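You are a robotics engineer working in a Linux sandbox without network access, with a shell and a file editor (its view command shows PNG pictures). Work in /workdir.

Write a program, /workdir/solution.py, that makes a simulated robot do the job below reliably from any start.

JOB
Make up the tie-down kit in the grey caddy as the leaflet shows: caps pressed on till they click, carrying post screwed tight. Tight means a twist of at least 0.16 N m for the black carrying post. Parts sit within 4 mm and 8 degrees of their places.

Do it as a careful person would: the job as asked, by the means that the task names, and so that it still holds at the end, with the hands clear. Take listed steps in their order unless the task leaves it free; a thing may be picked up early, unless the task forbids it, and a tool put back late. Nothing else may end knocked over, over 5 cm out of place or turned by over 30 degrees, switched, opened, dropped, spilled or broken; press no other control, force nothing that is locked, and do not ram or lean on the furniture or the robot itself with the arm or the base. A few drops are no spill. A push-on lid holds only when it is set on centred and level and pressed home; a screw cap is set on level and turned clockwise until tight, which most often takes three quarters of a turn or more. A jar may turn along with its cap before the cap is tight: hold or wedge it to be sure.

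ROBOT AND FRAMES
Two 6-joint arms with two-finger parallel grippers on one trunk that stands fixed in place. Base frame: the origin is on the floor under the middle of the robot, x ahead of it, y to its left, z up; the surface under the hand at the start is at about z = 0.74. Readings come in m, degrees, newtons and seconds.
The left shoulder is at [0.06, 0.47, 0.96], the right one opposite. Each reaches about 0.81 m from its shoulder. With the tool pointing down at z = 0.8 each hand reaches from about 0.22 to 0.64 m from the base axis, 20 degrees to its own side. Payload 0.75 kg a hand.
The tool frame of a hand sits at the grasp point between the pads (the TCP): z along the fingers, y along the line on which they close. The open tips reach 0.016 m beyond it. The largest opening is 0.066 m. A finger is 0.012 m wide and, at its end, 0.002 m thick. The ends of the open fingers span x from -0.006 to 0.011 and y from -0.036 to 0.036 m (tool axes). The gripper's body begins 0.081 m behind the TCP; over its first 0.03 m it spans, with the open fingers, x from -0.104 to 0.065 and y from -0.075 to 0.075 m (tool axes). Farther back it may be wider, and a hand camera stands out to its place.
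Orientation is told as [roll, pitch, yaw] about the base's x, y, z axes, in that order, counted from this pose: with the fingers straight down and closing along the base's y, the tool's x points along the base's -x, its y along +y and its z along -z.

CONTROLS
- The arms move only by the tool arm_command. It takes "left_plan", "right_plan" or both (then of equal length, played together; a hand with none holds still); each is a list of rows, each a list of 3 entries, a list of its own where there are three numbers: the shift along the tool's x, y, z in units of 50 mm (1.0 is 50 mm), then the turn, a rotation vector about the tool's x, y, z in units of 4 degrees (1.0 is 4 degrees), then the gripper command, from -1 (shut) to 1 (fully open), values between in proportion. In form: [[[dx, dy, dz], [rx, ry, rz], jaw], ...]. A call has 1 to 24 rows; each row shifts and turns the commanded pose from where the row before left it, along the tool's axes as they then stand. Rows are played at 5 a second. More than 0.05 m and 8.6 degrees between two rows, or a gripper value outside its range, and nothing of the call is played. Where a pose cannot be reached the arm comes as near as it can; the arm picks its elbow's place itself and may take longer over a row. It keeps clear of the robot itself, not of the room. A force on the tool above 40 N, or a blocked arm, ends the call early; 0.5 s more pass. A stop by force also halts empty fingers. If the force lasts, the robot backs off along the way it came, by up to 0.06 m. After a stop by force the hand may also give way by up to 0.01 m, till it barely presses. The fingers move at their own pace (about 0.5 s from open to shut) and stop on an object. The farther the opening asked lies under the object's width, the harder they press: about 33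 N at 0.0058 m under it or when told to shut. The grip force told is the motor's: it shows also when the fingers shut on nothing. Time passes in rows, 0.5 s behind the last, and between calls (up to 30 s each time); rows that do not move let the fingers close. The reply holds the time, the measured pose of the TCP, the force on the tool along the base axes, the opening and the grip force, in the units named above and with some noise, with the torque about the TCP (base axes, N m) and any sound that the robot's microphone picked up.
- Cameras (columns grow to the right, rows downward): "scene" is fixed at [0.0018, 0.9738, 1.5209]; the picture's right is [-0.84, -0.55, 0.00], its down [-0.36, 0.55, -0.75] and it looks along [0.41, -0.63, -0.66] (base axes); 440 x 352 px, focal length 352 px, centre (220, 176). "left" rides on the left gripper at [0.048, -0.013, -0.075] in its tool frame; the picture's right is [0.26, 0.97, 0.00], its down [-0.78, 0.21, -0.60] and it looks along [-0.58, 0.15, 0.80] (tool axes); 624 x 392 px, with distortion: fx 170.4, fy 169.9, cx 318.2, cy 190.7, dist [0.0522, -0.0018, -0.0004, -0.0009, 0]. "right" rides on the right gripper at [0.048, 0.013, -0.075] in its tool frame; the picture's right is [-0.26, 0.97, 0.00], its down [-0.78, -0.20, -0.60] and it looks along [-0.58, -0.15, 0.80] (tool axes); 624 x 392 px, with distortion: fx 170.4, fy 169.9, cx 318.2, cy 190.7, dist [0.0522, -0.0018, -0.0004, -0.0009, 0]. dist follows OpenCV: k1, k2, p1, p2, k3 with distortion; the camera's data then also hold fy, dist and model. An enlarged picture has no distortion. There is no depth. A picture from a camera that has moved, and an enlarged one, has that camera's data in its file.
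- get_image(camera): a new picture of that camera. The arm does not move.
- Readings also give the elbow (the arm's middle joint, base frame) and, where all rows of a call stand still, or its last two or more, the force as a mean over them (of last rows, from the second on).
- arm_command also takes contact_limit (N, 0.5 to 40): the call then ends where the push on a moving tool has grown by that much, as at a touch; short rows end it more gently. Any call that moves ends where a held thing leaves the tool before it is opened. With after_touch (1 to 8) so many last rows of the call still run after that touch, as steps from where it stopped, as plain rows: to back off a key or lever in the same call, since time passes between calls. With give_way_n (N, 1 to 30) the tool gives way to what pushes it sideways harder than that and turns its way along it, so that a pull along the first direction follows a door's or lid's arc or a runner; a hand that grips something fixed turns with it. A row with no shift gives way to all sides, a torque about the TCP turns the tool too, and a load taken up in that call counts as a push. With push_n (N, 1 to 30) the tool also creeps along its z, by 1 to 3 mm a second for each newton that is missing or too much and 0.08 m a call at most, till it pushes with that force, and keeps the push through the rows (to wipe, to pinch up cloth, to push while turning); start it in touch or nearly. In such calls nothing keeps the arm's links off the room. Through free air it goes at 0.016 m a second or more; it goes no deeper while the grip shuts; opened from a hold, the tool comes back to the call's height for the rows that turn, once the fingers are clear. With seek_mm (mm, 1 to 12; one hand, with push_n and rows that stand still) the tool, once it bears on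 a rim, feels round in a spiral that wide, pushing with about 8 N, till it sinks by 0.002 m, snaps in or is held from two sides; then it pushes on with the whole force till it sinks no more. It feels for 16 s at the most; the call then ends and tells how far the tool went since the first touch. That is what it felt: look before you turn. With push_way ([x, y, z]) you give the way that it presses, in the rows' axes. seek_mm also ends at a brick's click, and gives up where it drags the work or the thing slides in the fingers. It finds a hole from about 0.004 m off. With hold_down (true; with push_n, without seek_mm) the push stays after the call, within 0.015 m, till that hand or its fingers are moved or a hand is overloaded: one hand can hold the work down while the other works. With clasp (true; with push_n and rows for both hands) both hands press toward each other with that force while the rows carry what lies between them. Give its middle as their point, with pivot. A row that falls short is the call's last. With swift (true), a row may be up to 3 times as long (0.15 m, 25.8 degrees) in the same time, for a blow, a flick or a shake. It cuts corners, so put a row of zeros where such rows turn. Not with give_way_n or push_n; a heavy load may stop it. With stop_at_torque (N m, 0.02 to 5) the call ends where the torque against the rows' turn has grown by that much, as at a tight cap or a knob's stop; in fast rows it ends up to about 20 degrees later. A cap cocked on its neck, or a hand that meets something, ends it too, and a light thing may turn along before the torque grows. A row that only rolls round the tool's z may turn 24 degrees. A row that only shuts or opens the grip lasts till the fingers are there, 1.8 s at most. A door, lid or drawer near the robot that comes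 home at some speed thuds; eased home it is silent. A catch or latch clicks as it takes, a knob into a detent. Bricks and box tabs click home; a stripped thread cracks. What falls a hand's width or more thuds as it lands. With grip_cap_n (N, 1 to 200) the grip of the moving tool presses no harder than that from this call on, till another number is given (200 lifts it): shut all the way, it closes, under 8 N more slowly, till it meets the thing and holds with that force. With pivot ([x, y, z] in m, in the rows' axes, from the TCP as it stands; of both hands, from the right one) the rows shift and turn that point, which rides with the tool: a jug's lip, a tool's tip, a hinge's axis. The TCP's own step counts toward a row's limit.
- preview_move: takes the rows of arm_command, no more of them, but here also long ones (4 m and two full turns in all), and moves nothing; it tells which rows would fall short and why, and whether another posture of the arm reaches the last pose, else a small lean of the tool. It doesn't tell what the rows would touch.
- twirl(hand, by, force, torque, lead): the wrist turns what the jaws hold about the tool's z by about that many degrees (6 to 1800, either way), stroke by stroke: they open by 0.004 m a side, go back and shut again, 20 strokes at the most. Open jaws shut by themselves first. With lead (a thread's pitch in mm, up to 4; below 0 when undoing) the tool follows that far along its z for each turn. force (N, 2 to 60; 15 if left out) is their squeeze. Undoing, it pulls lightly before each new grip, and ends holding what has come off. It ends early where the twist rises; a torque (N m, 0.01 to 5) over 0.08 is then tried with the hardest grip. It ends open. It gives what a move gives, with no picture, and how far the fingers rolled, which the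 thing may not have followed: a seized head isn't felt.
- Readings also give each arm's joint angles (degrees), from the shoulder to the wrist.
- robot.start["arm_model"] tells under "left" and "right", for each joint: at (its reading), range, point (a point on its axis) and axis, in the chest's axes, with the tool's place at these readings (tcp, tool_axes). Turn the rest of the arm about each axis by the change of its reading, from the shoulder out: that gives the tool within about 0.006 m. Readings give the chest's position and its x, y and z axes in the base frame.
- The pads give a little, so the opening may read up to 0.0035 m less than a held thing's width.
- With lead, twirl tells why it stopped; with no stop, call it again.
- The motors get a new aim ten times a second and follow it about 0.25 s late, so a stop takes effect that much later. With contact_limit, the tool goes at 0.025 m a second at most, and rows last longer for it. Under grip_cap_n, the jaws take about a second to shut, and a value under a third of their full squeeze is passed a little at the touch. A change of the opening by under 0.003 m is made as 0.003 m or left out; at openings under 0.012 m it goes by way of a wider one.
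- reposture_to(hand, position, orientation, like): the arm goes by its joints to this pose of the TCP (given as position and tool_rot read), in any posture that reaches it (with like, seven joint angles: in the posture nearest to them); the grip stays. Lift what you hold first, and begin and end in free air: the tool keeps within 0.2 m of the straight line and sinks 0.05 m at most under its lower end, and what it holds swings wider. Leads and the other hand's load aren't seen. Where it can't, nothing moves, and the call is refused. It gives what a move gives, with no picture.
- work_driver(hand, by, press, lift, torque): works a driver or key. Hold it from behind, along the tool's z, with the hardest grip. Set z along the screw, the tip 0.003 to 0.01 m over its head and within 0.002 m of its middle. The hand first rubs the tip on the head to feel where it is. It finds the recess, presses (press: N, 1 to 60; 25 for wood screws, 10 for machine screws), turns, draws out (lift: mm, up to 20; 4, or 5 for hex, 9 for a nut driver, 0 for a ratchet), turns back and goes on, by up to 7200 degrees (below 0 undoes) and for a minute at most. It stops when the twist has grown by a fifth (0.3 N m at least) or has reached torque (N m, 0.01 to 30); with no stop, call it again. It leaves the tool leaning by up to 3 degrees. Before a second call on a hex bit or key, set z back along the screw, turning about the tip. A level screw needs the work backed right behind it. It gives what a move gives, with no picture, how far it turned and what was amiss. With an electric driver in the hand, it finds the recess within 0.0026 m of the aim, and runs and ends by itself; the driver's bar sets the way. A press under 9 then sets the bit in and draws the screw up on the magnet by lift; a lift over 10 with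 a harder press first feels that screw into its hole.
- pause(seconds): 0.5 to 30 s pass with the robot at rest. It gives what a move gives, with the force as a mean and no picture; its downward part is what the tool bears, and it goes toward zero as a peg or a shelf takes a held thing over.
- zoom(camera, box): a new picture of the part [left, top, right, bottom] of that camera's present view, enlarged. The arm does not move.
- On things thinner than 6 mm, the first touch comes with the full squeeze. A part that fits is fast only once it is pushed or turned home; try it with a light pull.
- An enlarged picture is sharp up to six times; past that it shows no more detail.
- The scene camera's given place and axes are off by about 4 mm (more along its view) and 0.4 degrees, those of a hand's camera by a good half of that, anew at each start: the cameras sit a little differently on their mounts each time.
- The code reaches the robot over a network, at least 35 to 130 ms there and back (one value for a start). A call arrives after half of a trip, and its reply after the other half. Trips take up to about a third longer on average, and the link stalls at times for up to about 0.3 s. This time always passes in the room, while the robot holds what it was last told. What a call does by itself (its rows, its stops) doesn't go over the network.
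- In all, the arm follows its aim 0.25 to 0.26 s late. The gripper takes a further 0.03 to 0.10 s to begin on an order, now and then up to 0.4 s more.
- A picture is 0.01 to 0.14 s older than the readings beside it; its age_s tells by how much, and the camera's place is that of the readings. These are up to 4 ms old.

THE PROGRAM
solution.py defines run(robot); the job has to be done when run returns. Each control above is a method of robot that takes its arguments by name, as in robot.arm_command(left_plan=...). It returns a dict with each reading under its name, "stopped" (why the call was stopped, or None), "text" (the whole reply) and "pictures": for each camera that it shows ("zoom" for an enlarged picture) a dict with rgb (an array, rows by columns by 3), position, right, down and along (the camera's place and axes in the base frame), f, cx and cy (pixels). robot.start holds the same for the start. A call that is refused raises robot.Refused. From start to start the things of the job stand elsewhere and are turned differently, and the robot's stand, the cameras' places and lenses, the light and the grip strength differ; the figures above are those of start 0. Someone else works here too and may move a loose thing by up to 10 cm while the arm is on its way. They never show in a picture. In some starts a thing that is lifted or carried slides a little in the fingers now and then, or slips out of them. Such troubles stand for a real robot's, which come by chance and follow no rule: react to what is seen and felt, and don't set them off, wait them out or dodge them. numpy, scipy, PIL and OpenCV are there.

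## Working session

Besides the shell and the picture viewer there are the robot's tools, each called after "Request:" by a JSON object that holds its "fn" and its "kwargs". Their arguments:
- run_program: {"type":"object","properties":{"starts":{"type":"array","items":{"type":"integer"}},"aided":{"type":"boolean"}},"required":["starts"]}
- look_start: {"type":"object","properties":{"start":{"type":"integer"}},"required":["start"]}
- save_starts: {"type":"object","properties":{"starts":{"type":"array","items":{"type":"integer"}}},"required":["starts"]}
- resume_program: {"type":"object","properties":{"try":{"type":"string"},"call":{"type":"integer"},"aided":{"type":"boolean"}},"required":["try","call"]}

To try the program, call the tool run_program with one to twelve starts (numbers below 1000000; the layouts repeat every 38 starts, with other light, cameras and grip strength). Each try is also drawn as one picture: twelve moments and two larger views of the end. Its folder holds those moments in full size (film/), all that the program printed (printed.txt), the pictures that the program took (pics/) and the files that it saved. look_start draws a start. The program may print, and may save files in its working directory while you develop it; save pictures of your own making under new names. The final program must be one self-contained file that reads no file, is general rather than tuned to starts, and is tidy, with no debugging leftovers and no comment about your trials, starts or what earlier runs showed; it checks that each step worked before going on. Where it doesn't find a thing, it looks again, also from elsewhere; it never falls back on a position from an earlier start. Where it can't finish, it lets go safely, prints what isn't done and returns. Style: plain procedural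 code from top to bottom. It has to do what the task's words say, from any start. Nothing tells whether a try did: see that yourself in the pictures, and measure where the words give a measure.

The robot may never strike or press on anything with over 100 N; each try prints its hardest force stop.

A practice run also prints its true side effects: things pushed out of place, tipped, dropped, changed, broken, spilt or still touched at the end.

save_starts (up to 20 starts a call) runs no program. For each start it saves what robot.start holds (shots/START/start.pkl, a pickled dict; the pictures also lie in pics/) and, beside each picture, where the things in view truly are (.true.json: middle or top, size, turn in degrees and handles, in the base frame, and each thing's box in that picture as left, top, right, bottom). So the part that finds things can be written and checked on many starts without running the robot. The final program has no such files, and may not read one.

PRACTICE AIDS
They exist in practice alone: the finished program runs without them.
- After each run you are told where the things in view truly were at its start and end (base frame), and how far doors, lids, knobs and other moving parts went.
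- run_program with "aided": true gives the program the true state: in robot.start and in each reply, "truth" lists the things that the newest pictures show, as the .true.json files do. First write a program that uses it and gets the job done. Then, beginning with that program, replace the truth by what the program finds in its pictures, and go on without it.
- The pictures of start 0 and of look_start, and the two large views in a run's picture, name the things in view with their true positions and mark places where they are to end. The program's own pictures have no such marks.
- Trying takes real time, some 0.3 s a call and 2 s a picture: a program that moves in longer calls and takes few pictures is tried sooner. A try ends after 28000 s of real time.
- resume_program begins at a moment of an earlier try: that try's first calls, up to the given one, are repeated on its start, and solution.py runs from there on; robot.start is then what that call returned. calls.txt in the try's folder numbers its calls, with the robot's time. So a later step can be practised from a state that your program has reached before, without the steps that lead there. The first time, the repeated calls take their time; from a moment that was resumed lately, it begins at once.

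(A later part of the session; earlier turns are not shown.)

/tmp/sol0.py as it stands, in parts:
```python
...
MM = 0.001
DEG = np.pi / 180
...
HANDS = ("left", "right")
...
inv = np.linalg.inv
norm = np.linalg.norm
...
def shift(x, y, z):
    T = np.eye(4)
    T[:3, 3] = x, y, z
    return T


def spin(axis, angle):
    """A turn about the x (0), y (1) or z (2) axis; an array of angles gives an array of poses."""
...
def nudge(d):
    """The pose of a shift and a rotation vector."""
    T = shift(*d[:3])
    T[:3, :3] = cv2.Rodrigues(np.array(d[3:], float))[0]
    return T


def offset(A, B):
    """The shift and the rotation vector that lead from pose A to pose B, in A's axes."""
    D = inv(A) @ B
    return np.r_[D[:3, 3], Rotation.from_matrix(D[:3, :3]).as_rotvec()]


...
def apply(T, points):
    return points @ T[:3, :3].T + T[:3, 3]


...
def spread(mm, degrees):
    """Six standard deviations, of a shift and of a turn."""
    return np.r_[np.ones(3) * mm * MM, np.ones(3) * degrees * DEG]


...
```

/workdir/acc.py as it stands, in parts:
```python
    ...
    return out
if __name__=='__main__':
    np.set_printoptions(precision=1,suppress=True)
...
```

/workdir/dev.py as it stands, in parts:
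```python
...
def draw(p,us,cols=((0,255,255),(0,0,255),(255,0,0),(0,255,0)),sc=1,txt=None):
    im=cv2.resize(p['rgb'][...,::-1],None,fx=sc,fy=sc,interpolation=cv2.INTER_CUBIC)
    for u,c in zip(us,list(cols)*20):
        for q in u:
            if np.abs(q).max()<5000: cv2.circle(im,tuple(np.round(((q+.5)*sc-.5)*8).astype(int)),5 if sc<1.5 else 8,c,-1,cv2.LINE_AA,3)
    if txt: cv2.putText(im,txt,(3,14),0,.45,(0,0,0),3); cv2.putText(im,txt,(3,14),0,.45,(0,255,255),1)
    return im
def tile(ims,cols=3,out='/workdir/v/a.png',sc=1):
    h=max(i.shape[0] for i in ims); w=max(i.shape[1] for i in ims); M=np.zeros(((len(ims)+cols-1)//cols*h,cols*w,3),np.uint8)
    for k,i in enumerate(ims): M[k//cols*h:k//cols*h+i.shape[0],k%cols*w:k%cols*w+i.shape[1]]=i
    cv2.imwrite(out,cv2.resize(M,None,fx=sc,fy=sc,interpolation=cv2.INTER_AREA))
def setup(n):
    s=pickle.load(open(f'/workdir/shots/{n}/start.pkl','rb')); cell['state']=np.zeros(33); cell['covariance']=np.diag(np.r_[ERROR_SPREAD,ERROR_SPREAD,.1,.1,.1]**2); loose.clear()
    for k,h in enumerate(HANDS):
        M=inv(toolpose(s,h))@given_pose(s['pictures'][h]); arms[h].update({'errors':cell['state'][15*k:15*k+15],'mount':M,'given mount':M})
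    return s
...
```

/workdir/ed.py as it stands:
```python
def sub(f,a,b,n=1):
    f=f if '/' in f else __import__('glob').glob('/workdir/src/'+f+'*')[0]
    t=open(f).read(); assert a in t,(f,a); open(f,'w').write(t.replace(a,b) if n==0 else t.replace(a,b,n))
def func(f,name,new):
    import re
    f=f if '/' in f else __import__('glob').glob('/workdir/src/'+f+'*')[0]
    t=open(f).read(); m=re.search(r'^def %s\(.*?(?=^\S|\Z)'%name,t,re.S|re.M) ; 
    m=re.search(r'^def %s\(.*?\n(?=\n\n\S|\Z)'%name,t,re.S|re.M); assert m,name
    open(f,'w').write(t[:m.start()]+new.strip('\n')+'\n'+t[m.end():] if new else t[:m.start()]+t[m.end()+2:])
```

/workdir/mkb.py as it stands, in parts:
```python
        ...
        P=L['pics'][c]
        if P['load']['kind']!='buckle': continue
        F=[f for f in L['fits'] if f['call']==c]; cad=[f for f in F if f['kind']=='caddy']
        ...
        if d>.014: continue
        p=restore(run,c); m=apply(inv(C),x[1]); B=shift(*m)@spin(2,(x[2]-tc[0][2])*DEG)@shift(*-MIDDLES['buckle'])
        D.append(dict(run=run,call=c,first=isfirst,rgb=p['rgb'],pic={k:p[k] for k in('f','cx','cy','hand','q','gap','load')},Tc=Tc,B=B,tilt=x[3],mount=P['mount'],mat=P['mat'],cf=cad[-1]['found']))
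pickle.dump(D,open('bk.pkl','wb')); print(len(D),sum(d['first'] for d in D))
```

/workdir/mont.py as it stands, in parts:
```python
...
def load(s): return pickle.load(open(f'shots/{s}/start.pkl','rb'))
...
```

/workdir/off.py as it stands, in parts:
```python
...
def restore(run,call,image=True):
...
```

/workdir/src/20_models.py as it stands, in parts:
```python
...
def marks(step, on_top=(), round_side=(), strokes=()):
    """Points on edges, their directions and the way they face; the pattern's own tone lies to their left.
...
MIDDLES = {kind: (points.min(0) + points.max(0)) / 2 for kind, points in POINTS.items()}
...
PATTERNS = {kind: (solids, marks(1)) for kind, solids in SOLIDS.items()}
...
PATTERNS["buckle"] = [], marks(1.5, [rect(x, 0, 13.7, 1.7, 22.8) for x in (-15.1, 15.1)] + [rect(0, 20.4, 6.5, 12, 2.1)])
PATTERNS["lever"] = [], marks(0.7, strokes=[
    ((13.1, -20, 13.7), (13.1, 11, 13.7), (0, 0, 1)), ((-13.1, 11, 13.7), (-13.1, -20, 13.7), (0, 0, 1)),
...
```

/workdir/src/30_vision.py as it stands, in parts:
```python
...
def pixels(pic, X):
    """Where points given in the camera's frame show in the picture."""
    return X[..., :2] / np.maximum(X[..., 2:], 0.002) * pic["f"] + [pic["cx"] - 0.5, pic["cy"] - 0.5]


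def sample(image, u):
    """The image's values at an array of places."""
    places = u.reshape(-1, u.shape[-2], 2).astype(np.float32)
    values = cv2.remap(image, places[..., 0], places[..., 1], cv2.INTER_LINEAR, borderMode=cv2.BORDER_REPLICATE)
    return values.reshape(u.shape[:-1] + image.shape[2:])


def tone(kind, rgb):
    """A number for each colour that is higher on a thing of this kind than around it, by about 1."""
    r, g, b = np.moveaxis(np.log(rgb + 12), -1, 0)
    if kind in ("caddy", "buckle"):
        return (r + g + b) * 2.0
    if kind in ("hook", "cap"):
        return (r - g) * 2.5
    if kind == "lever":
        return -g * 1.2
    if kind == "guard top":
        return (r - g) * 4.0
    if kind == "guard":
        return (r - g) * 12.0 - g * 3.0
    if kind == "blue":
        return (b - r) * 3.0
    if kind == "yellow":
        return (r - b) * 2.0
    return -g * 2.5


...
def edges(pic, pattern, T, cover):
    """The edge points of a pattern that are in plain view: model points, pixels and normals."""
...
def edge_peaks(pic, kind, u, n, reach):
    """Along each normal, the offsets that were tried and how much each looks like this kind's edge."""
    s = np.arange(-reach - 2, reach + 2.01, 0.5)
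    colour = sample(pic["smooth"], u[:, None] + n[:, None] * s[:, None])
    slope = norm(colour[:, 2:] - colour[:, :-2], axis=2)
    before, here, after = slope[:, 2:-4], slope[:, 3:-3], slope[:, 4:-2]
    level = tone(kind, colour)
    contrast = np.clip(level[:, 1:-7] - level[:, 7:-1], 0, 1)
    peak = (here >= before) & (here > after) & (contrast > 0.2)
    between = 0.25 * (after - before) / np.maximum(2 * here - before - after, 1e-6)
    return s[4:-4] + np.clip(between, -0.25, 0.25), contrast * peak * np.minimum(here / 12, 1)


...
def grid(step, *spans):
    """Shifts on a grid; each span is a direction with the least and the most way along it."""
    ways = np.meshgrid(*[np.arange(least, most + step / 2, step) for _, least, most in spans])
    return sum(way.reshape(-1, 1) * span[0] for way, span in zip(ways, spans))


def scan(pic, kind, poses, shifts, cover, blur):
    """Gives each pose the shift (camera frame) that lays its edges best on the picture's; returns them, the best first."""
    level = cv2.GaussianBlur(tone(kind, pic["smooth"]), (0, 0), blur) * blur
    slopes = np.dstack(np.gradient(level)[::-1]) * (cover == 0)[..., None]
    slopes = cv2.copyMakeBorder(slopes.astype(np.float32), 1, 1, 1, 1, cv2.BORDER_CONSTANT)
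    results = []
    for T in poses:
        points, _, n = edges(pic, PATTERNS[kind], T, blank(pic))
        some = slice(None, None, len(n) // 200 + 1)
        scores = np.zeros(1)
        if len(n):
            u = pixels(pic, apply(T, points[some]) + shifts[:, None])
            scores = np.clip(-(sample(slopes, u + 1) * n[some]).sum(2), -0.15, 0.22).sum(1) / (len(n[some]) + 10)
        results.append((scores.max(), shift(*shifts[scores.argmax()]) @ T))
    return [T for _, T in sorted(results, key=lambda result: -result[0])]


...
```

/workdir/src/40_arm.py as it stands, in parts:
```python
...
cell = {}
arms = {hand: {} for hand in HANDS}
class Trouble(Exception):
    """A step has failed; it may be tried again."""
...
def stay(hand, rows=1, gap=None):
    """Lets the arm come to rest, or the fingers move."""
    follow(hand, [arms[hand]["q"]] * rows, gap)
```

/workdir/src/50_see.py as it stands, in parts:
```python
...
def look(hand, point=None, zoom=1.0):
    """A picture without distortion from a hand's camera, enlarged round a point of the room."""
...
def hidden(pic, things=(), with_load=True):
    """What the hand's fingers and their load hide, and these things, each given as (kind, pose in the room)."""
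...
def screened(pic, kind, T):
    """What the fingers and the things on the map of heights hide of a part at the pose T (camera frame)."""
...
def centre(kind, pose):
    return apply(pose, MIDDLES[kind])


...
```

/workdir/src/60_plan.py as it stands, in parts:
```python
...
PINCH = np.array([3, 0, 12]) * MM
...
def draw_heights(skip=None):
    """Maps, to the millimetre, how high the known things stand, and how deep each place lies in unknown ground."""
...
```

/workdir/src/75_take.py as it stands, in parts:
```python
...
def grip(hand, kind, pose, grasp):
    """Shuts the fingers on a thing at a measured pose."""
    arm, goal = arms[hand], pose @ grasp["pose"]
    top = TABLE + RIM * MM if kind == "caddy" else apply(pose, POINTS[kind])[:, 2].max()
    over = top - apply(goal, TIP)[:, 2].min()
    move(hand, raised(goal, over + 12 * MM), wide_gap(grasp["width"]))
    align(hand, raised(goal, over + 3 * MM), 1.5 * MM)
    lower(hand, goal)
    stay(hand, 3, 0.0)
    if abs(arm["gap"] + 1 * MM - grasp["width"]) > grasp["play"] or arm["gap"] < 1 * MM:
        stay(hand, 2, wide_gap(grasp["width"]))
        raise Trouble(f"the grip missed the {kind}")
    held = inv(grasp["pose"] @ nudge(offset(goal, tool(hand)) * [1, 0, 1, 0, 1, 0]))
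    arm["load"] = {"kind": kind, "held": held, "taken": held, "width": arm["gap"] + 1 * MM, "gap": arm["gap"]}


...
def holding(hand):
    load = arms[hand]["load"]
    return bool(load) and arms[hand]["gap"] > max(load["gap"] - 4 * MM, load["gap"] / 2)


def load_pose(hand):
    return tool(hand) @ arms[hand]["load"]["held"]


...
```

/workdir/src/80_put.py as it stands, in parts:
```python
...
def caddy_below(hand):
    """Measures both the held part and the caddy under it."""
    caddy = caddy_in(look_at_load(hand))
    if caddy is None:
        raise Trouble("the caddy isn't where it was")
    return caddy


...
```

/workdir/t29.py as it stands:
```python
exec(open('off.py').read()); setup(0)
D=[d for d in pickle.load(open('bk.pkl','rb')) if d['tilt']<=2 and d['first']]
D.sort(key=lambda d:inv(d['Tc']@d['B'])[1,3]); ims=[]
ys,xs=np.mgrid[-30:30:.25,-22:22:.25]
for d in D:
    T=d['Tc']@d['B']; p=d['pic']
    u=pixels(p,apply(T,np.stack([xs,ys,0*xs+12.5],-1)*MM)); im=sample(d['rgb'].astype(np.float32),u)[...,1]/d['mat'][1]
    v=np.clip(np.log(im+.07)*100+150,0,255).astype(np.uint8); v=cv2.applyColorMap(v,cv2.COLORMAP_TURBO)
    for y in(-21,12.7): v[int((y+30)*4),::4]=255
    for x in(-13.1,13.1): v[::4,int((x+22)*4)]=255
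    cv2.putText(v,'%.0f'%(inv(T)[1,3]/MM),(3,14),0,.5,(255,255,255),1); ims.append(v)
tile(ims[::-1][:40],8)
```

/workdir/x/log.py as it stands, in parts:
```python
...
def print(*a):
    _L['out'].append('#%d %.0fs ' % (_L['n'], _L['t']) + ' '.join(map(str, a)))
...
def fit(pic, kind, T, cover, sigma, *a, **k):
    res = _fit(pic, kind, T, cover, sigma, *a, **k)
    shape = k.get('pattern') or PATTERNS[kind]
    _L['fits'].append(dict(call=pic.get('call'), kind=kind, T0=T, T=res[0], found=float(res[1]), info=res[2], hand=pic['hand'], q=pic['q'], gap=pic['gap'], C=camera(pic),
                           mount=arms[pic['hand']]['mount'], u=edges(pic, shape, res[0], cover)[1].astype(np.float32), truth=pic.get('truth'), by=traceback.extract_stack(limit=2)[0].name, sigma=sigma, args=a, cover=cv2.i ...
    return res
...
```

View /workdir/v/a.png

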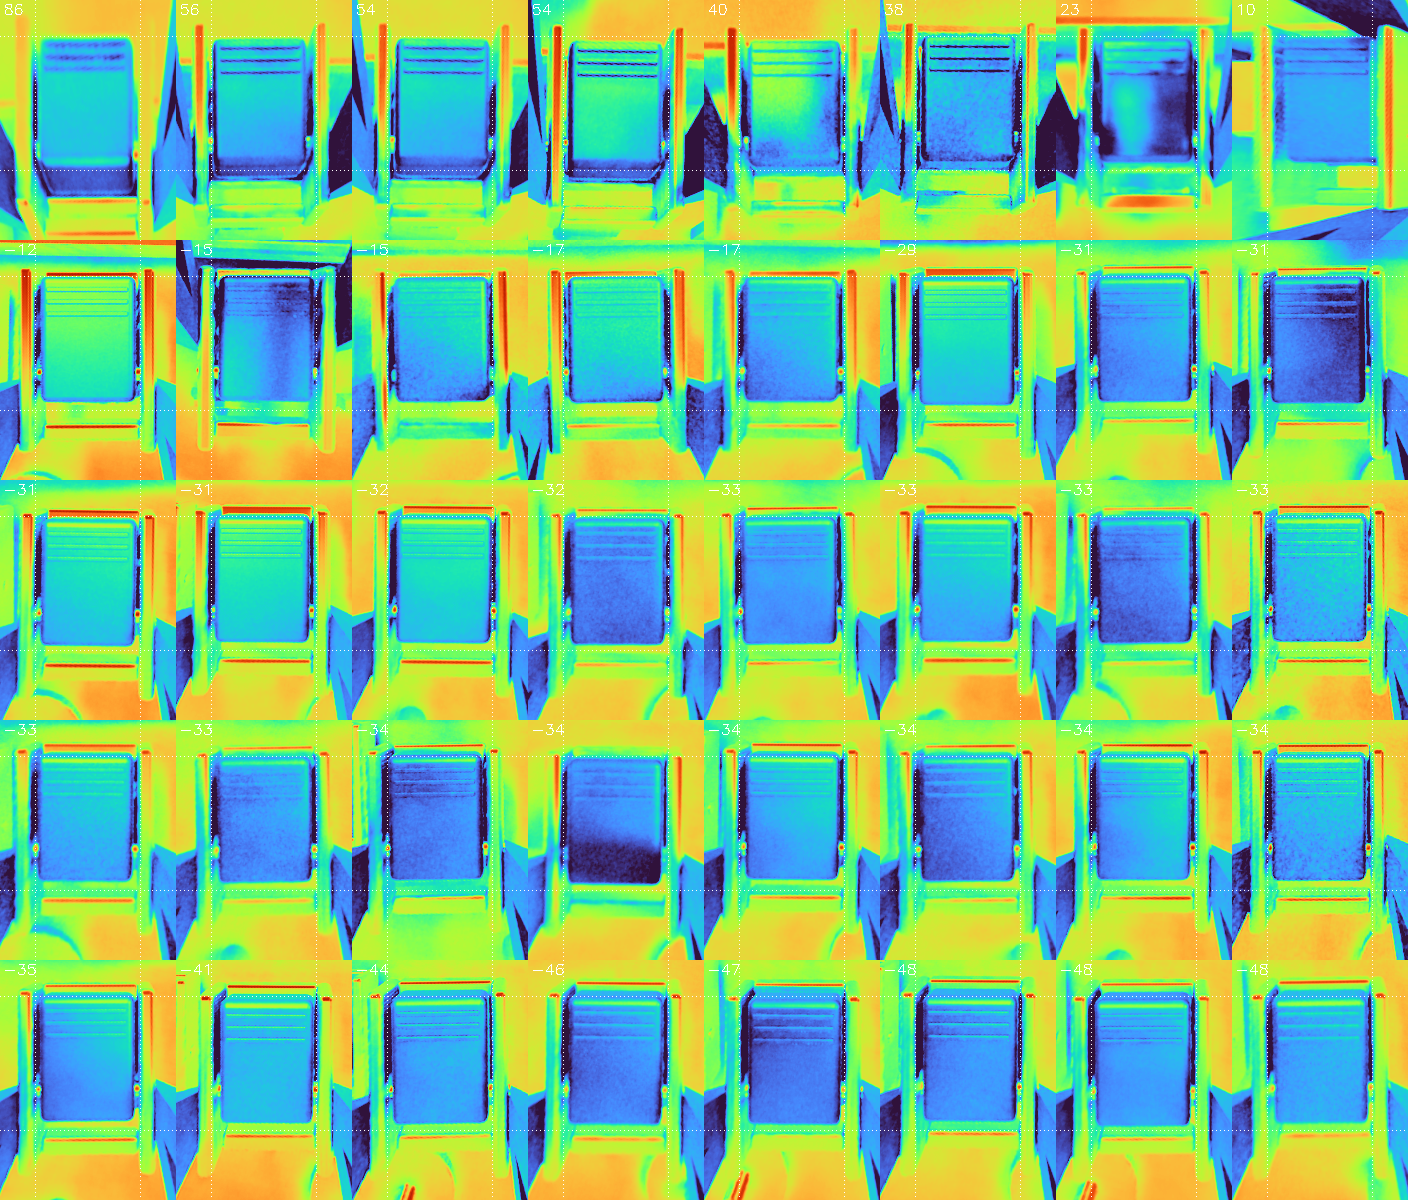

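```bash
cd /workdir && cat > t30.py <<'E'
exec(open('off.py').read()); setup(0)
np.set_printoptions(precision=1,suppress=True,linewidth=200)
D=[d for d in pickle.load(open('bk.pkl','rb')) if d['tilt']<=2]
rows=[]
for d in D:
    T=d['Tc']@d['B']; p=d['pic']; cam=inv(T)[:3,3]/MM; img=np.minimum(np.log(cv2.GaussianBlur(d['rgb'][...,1].astype(np.float32),(0,0),.7)/d['mat'][1]+.1),.35)
    def prof(axis,a,b,c0,c1,sign,z=12.5):
        s=np.arange(a,b,.1); t=np.linspace(c0,c1,20); S,Tt=np.meshgrid(s,t)
        P=np.stack([Tt,S,0*S+z] if axis==1 else [S,Tt,0*S+z],-1)
        v=sample(img,pixels(p,apply(T,P*MM))).mean(0); g=np.gradient(v)*sign; return s[g.argmax()]
    rows.append([*cam,prof(1,-26,-17,-8,8,-1),prof(1,7,20,-8,8,1),prof(0,-16,-10,-17,-2,-1,13.7),prof(0,10,16,-17,-2,1,13.7)])
R=np.array(rows); 
for lo,hi in((-70,-52),(-52,-40),(-40,-25),(-25,0),(0,30),(30,45),(45,70),(70,99)):
    m=(R[:,1]>lo)&(R[:,1]<=hi)
    if m.any(): print(m.sum(),np.median(R[m],0),'len %.1f+-%.1f'%(np.median(R[m,4]-R[m,3]),np.std(R[m,4]-R[m,3])),'wid %.1f+-%.1f'%(np.median(R[m,6]-R[m,5]),np.std(R[m,6]-R[m,5])),R[m,3:].std(0))
E
python3 t30.py
```

```text
6 [ 13.2 -59.3  74.9 -22.5  12.5 -12.9  13. ] len 35.7+-3.9 wid 25.9+-0.2 [2.9 1.7 0.6 0.5]
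15 [ 12.1 -47.5  84.4 -24.   12.8 -13.2  12.8] len 36.8+-1.7 wid 25.9+-0.4 [1.  1.4 0.6 0.5]
38 [ 12.4 -33.2  93.4 -22.2  12.9 -13.4  12.6] len 35.6+-2.0 wid 26.0+-0.2 [0.7 1.9 0.7 0.7]
11 [ 11.4 -15.3  98.7 -20.9  12.1 -13.2  12.9] len 32.8+-2.6 wid 26.0+-0.4 [0.3 2.5 0.3 0.6]
4 [ 80.9  10.4  75.4 -21.   12.1 -12.1  13.9] len 33.0+-4.7 wid 25.9+-0.3 [1.4 3.3 1.1 1. ]
4 [ -0.7  39.2  97.3 -19.5  13.1 -12.8  13.3] len 33.5+-1.5 wid 26.1+-0.8 [1.3 0.9 0.4 0.8]
7 [-13.5  54.   92.5 -18.5  15.  -12.8  13.4] len 33.4+-1.2 wid 26.2+-0.7 [0.5 1.  0.7 0.9]
2 [ 13.4  85.   74.8 -20.1  18.9 -13.6  11.1] len 39.0+-0.6 wid 24.7+-0.1 [0.2 0.3 0.  0.1]
```

```bash
cd /workdir && cat >> t30.py <<'E'
m=(R[:,1]>-40)&(R[:,1]<-25); print(R[m,3]); print(R[m,4])
d=[d for d,k in zip(D,m) if k][0]; T=d['Tc']@d['B']; p=d['pic']
s=np.arange(7,20,.5); print(np.round(sample(d['rgb'].astype(np.float32),pixels(p,apply(T,np.stack([0*s,s,0*s+12.5],-1)*MM))[None])[0,:,1]/d['mat'][1],2).tolist())
E
python3 t30.py | tail -5
```

```text
2 [ 13.4  85.   74.8 -20.1  18.9 -13.6  11.1] len 39.0+-0.6 wid 24.7+-0.1 [0.2 0.3 0.  0.1]
[-22.7 -22.5 -22.1 -21.9 -22.  -22.  -22.2 -21.6 -21.7 -21.7 -21.2 -22.6 -21.8 -21.6 -22.6 -23.1 -22.2 -22.3 -22.6 -23.1 -23.3 -20.5 -21.2 -22.3 -23.5 -20.8 -21.7 -22.9 -22.1 -23.4 -22.4 -21.  -23.
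 -23.2 -22.6 -23.3 -21.8 -22.6]
[10.4 12.  14.4 13.7 10.3 10.3 10.  10.3 14.6 10.7 15.6 14.2 10.2 10.4 10.8 12.6 11.  12.6 10.7 10.1 13.5 10.9 15.4 13.9 11.9 15.7 10.4 14.7 10.2 13.2 13.7 15.4 13.7 14.1 14.9 13.3 14.8 14.5]
[0.2800000011920929, 0.2800000011920929, 0.2800000011920929, 0.28999999165534973, 0.27000001072883606, 0.30000001192092896, 0.28999999165534973, 0.49000000953674316, 0.7099999785423279, 0.7599999904632568, 0.6800000071525574, 0.6000000238418579, 0.6000000238418579, 0.6100000143051147, 0.5799999833106995, 0.6700000166893005, 1.0700000524520874, 1.0299999713897705, 0.7699999809265137, 0.7200000286102295, 0.7400000095367432, 0.7599999904632568, 0.7699999809265137, 0.8299999833106995, 0.9200000166893005, 0.9700000286102295]
```

```bash
cd /workdir && sed -i "s/if d\['tilt'\]<=2\]/if d['tilt']<=2 and d['first']]/" t30.py && python3 t30.py | head -11;  sed -i "s/and d\['first'\]\]/and not d['first']]/; s/tile(ims\[::-1\]\[:40\],8)/tile(ims[::-2][:24],8)/" t29.py; python3 t29.py
```

```text
4 [ 13.2 -59.3  74.9 -22.5  11.1 -12.6  13.3] len 33.9+-4.1 wid 25.9+-0.2 [2.8 1.4 0.7 0.5]
7 [ 12.2 -46.9  84.3 -23.8  13.5 -13.2  12.9] len 37.3+-1.3 wid 25.9+-0.4 [0.8 1.  0.5 0.2]
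20 [ 12.4 -33.4  93.2 -22.1  12.3 -13.5  12.4] len 34.7+-2.1 wid 25.9+-0.2 [0.7 2.2 0.4 0.5]
5 [ 11.4 -15.4  98.7 -21.   10.5 -13.2  13. ] len 31.5+-2.8 wid 26.0+-0.5 [0.1 2.7 0.4 0.7]
2 [ 49.6  16.6  89.5 -22.3  14.5 -11.4  14.4] len 36.8+-5.7 wid 25.8+-0.0 [1.5 4.1 1.2 1.2]
2 [ -0.6  39.1  96.6 -21.   13.2 -12.8  13. ] len 34.2+-0.1 wid 25.8+-1.1 [0.9 0.8 0.1 0.9]
3 [-13.7  54.2  92.  -18.5  15.1 -12.3  13.9] len 33.5+-0.1 wid 25.8+-0.6 [0.4 0.3 0.7 1.2]
1 [ 13.2  85.9  74.3 -20.3  19.3 -13.6  11.2] len 39.6+-0.0 wid 24.8+-0.0 [0. 0. 0. 0.]
[-22.7 -22.1 -22.  -22.2 -21.7 -21.2 -21.8 -22.6 -22.2 -22.6 -23.1 -20.5 -22.3 -20.8 -22.9 -22.1 -22.4 -21.  -23.2 -21.8]
[10.4 14.4 10.3 10.  14.6 15.6 10.2 10.8 11.  10.7 10.1 10.9 13.9 15.7 14.7 10.2 13.7 15.4 14.1 14.8]
[0.2800000011920929, 0.2800000011920929, 0.2800000011920929, 0.28999999165534973, 0.27000001072883606, 0.30000001192092896, 0.28999999165534973, 0.49000000953674316, 0.7099999785423279, 0.7599999904632568, 0.6800000071525574, 0.6000000238418579, 0.6000000238418579, 0.6100000143051147, 0.5799999833106995, 0.6700000166893005, 1.0700000524520874, 1.0299999713897705, 0.7699999809265137, 0.7200000286102295, 0.7400000095367432, 0.7599999904632568, 0.7699999809265137, 0.8299999833106995, 0.9200000166893005, 0.9700000286102295]
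```

View /workdir/v/a.png

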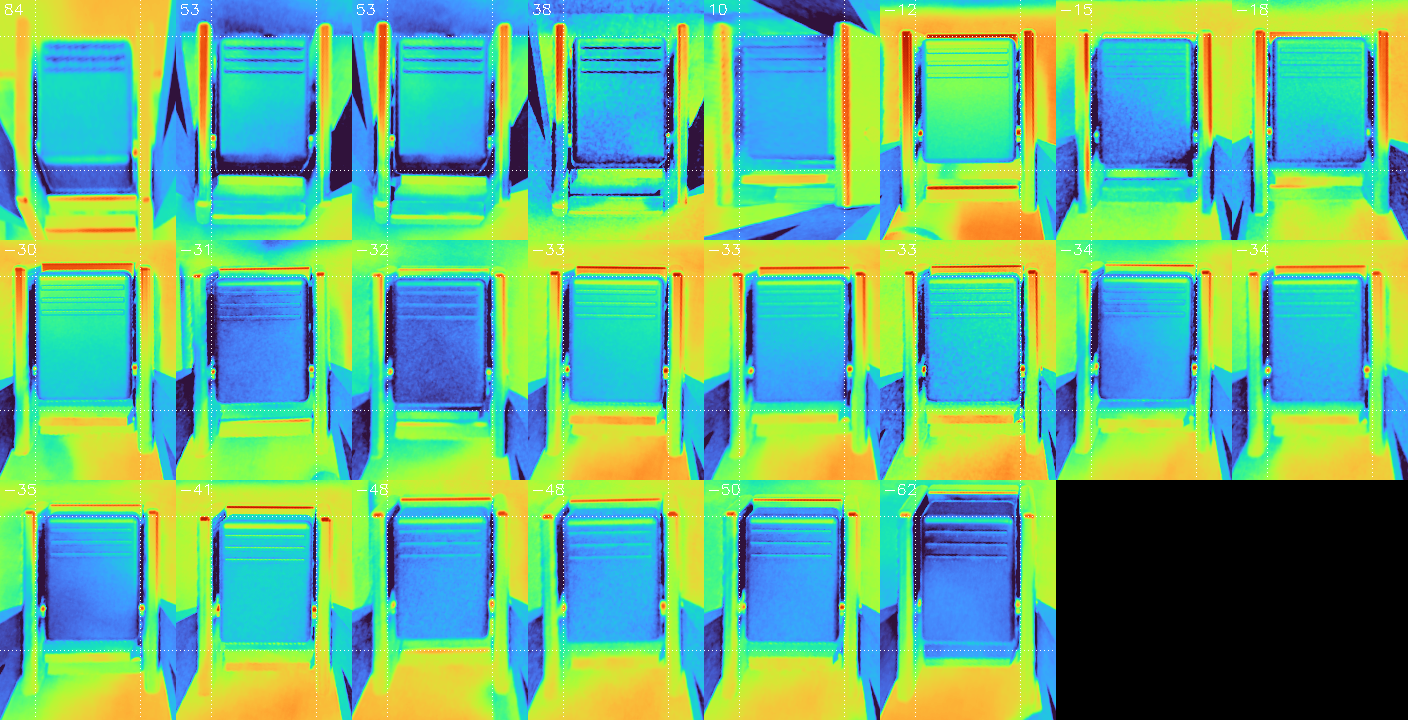

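```bash
cd /workdir && sed -e "s/if P\['load'\]\['kind'\]!='buckle': continue/kind=P['load']['kind']\n        if kind in('cap','post'): continue/" -e "s/'buckle'/kind/g" -e "s/(x\[2\]-tc\[0\]\[2\])/(x[2]-tc[0][2]+180*(kind=='guard'))/" -e "s/D.append(dict(run=run/D.append(dict(kind=kind,Tt=true_tool(P['hand'],P['q'],P['state'][15*HANDS.index(P['hand']):][:15]),run=run/" -e "s/rgb=p\['rgb'\],//" mkb.py > mkb2.py && python3 mkb2.py && cat > t28.py <<'E'
exec(open('off.py').read()); setup(0)
np.set_printoptions(precision=1,suppress=True,linewidth=200)
D=pickle.load(open('bk.pkl','rb'))
for kind in('buckle','hook','blue','yellow','guard'):
    E=np.array([(centre(kind,inv(d['Tc'])@inv(d['mount'])@d['pic']['load']['taken'])-centre(kind,d['B']))/MM for d in D if d['kind']==kind and d['first']])
    print(kind,len(E),np.median(E,0),1.48*np.median(abs(E-np.median(E,0)),0),E.std(0),np.sort(E[:,2])[[0,1,2,-3,-2,-1]])
E
python3 t28.py
```

```text
601 186
buckle 47 [-0.2  0.5 -0.9] [0.6 1.1 0.5] [0.9 1.5 0.6] [-3.  -2.  -1.9  0.2  0.3  0.4]
hook 44 [0.2 0.2 0.6] [1.2 0.6 0.8] [1.1 1.1 0.9] [-2.  -1.3 -1.2  1.6  1.7  1.9]
blue 20 [-0.1 -0.2  0.4] [1.  0.8 0.9] [1.4 1.  1.1] [-2.9 -0.2 -0.2  1.2  1.4  3.3]
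yellow 20 [-0.1 -0.2  0.9] [0.4 1.1 0.7] [1.  0.9 0.5] [0.1 0.4 0.4 1.5 1.7 1.8]
guard 55 [0.1 0.1 0.6] [1.5 1.3 1. ] [1.6 1.5 1.2] [-2.2 -0.5 -0.5  2.5  3.5  5.3]
```

```bash
cd /workdir && cp -r src src_bak4 && python3 - <<'E'
from ed import *
sub('30','''def tone(kind, rgb):
    """A number for each colour that is higher on a thing of this kind than around it, by about 1."""
''','''def tone(pic, kind, rgb):
    """A number for each colour of a picture that is higher on a thing of this kind than around it, by about 1."""
''')
sub('30','return -g * 1.2','return -np.minimum(g, np.log(LEVER[0] * arms[pic["hand"]]["mat"][1] + 12)) * LEVER[1]')
sub('30','tone(kind, colour)','tone(pic, kind, colour)')
sub('30','tone(kind, pic["smooth"])','tone(pic, kind, pic["smooth"])')
sub('20','PATTERNS["lever"] =','LEVER = [0.9, 2.0]\nPATTERNS["lever"] =')
func('75','look_at_load','''
def refit_load(pic):
    """Refits the held part's pose in the fingers; where it doesn't show as it was taken, it has slid or swung there."""
    arm, load = arms[pic["hand"]], pic["load"]
    kind = "lever" if load["kind"] == "buckle" else load["kind"]
    pinch, usual = inv(arm["mount"]) @ load["pinch"], inv(arm["mount"]) @ load["taken"]
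    cover = hidden(pic, with_load=False)

    def refit(start, mm, degrees):
        sigma = np.r_[1.8 * MM, 0.7 * MM, mm * MM, 0.8 * DEG, degrees * DEG, 0.8 * DEG]
        T, found, _ = fit(pic, kind, start, screened(pic, kind, start), sigma, (8, 5, 3.5, 2.5, 2), inv(start) @ pinch)
        shown, due = (len(edges(pic, PATTERNS[kind], pose, cover)[0]) + 1 for pose in (T, usual))
        slid = offset(pinch, T @ inv(usual) @ pinch) * [1, 0, 1, 0, 1, 0]
        return found * min(1, 1.2 * shown / due) - norm(slid / spread(100, 200)), T, slid

    found, T, _ = refit(usual, TIGHT[0], 0.5)
    if found < 0.75:
        poses = pinch @ spin(1, np.arange(-36, 37, 4) * DEG) @ inv(pinch) @ usual
        shifts = grid(1 * MM, (pinch[:3, 0], -10 * MM, 10 * MM), (pinch[:3, 2], -8 * MM, 14 * MM))
        starts = scan(pic, kind, poses, shifts, cover, 2.5)[:4] + [T]
        better, moved, slid = max((refit(start, 1.8, 2.5) for start in starts), key=lambda result: result[0])
        if better > max(found + 0.15, 0.45):
            T, load["taken"] = moved, load["pinch"] @ nudge(slid) @ inv(load["pinch"]) @ load["taken"]
    load["held"] = arm["mount"] @ T
    return found


TIGHT = [0.5]


def look_at_load(hand):
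    """A picture of the held part, by which its pose in the fingers is renewed."""
    load = arms[hand]["load"]
    stay(hand)
    if not holding(hand):
        raise Trouble(f"the {load['kind']} has left the fingers")
    pic = look(hand, centre(load["kind"], load_pose(hand)), 1.7)
    refit_load(pic)
    return pic
''')
sub('75','''    arm["load"] = {"kind": kind, "held": held, "taken": held, "width": arm["gap"] + 1 * MM, "gap": arm["gap"]}''',
'''    arm["load"] = {"kind": kind, "held": held, "taken": held, "width": arm["gap"] + 1 * MM, "gap": arm["gap"],
                   "pinch": shift(*PINCH) @ spin(1, np.arctan2(-goal[2, 0], -goal[2, 2]))}''')
E
cat > t31.py <<'E'
exec(open('off.py').read()); setup(0)
np.set_printoptions(precision=1,suppress=True,linewidth=200)
D=pickle.load(open('bk.pkl','rb'))
def load_set(kind):
    S=[]
    for d in D:
        if d['kind']!=kind: continue
        p=restore(d['run'],d['call']); h=p['hand']; ld=p['load']
        if d['first']: t0=ld['taken'].copy(); key=d['run']
        elif 't0' not in dir() or key!=d['run'] or d['call']-last>25: continue
        last=d['call']
        up=t0[:3,2]; ld['pinch']=shift(*PINCH)@spin(1,np.arctan2(-up[0],-up[2])); ld['taken']=t0.copy(); draw_heights()
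        p.pop('P'); S.append((d,p,cell['heights'].astype(np.float16),cell['state'].copy(),dict(arms[h],lens=None)))
    return S
def evaluate(S,verbose=False):
    out=[]
    for d,p,H,st,a in S:
        h=p['hand']; cell['heights']=H; arms[h].update(a); arms[h]['errors']=st[15*HANDS.index(h):][:15]
        q=dict(p,load=dict(p['load'])); k=d['kind']; f=refit_load(q); E=inv(d['Tc'])@inv(a['mount'])@q['load']['held']
        e=(centre(k,E)-centre(k,d['B']))/MM; lean=np.arccos(min(1,E[2,2]))/DEG
        out.append([*e,lean-d['tilt'],f,d['first'],q['load']['taken'] is not p['load']['taken']])
        if verbose and (norm(e[:2])>2.2 or abs(e[2])>3 or abs(lean-d['tilt'])>4): print('   ',d['run'],d['call'],d['first'],e,'lean %.0f true %d f%.2f cf%.2f'%(lean,d['tilt'],f,d['cf']),out[-1][-1])
    o=np.array(out); s=''
    for first in(1,0):
        x=o[o[:,5]==first]; s+='n%d mean %s sd %s f %.2f low %d wide %d bad %d | '%(len(x),x[:,:3].mean(0),x[:,:4].std(0),np.median(x[:,4]),(x[:,4]<.75).sum(),x[:,6].sum(),(norm(x[:,:2],axis=1)>2).sum())
    return s
def lever(yf=-20.3,zf=5.5,yt=-20,yb=10.4,yb2=10.4,zb=5.5,y1=1):
    PATTERNS["lever"] = [], marks(0.7, strokes=[
    ((13, -19, 13.7), (13, y1, 13.7), (0, 0, 1)), ((-13, y1, 13.7), (-13, -19, 13.7), (0, 0, 1)),
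    ((10, yb, 12.5), (-10, yb, 12.5), (0, -1, 0.4)), ((-10, yf, zf), (10, yf, zf), (0, -1, 0.3)),
    ((-10, yt, 12.5), (10, yt, 12.5), (0, 1, 0.2)), ((10, yb2, zb), (-10, yb2, zb), (0, 1, 0.1))])
if __name__=='__main__':
    S=load_set('buckle'); print('old',evaluate(S)); lever()
    for LEVER[:] in ([.7,2.5],[.9,2],[1.1,1.6],[3,1.2]): print(LEVER,evaluate(S))
    LEVER[:]=.9,2; evaluate(S,True)
E
time python3 t31.py
```

```text
old n47 mean [-0.1  0.2  0. ] sd [0.7 1.4 1.4 1.7] f 0.71 low 27 wide 10 bad 9 | n64 mean [-0.1  0.3 -0.2] sd [0.7 1.2 1.3 3.1] f 0.77 low 30 wide 16 bad 10 | 
[0.7, 2.5] n47 mean [-0.1  0.2  0.1] sd [0.8 1.3 1.3 1.7] f 0.90 low 10 wide 5 bad 2 | n64 mean [ 0.1 -0.1 -0. ] sd [0.7 1.  1.5 2.2] f 0.85 low 20 wide 9 bad 6 | 
[0.9, 2] n47 mean [-0.  -0.1  0.3] sd [0.8 0.8 1.1 1.2] f 0.92 low 10 wide 7 bad 2 | n64 mean [ 0.  -0.1  0.1] sd [0.7 1.2 1.5 2.2] f 0.87 low 15 wide 9 bad 7 | 
[1.1, 1.6] n47 mean [-0.1 -0.   0.5] sd [0.8 0.9 1.  2.2] f 0.92 low 10 wide 7 bad 4 | n64 mean [-0.   0.   0.1] sd [0.7 1.2 1.2 2.4] f 0.88 low 14 wide 8 bad 7 | 
[3, 1.2] n47 mean [-0.1 -0.   0.5] sd [0.8 1.  1.5 2.4] f 0.88 low 11 wide 7 bad 5 | n64 mean [-0.1  0.2  0.3] sd [0.7 1.4 1.4 2.8] f 0.82 low 22 wide 11 bad 10 | 
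    021_start12 148 True [ 0.7 -2.3  0.8] lean 4 true 0 f0.65 cf0.64 True
    021_start12 151 False [ 0.5 -1.6  0.6] lean 7 true 3 f0.53 cf0.81 True
    021_start12 157 False [-0.6 -2.9  0.8] lean 7 true 3 f0.56 cf0.65 True
    021_start25 239 False [-1.1 -0.7  6. ] lean 1 true 1 f0.62 cf0.71 True
    021_start29 143 False [ 0.1 -1.8 -0.6] lean 2 true 8 f0.50 cf0.76 True
    021_start29 172 False [ 0.7 -1.2 -0.3] lean 12 true 5 f0.77 cf0.70 False
    021_start29 251 False [ 1.  -2.6  4. ] lean 13 true 5 f0.63 cf0.58 True
    021_start37 230 False [0.4 0.  4. ] lean 2 true 1 f0.72 cf0.91 True
    021_start37 276 False [ 0.8 -1.2  4.1] lean 6 true 8 f0.70 cf0.72 True
    023_start10 113 True [ 3.5 -0.2  0.4] lean 1 true 0 f0.89 cf0.85 False
    023_start10 173 False [-0.8  2.9  2.1] lean 1 true 4 f0.95 cf0.63 False
    023_start39 145 False [0.  4.2 0.5] lean 4 true 2 f0.66 cf0.70 True
    023_start4 349 True [ 0.  -1.   3.3] lean 3 true 1 f0.53 cf0.81 True
    023_start75 210 True [ 0.4 -1.2  3.2] lean 2 true 2 f0.48 cf0.87 True
real	0m36.404s
user	0m35.643s
sys	0m0.847s
```

```bash
cd /workdir && cat > t32.py <<'E'
exec(open('t31.py').read().split("if __name__")[0])
kind=sys.argv[1]; S=load_set(kind); lever(); ims=[]; _f=fit; log=[]
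def fit(pic,kind,T,cover,*a,**k):
    r=_f(pic,kind,T,cover,*a,**k); log.append((r,cover,kind)); return r
for s in S:
    log.clear(); evaluate.__globals__['fit']=fit
    import warnings; warnings.simplefilter('ignore')
    d,p=s[:2]; evaluate([s])
    (T,f,_),cover,k=log[0]
    if f<.72 and (d['first'] or len(sys.argv)>2):
        R=100; u=np.clip(pixels(p,apply(T,MIDDLES[kind])).astype(int),[R,R],[624-R,388-R])
        im=draw(p,[edges(p,PATTERNS[k],T,cover)[1][::3]])[u[1]-R:u[1]+R,u[0]-R:u[0]+R].copy(); im=cv2.resize(im,(300,300)); cv2.putText(im,'%s %d %.2f'%(d['run'][1:3]+d['run'][9:],d['call'],f),(3,14),0,.5,(0,255,255),1); ims.append(im)
tile(ims[:20],5)
E
python3 t32.py buckle all
```

```text
(no output)
```

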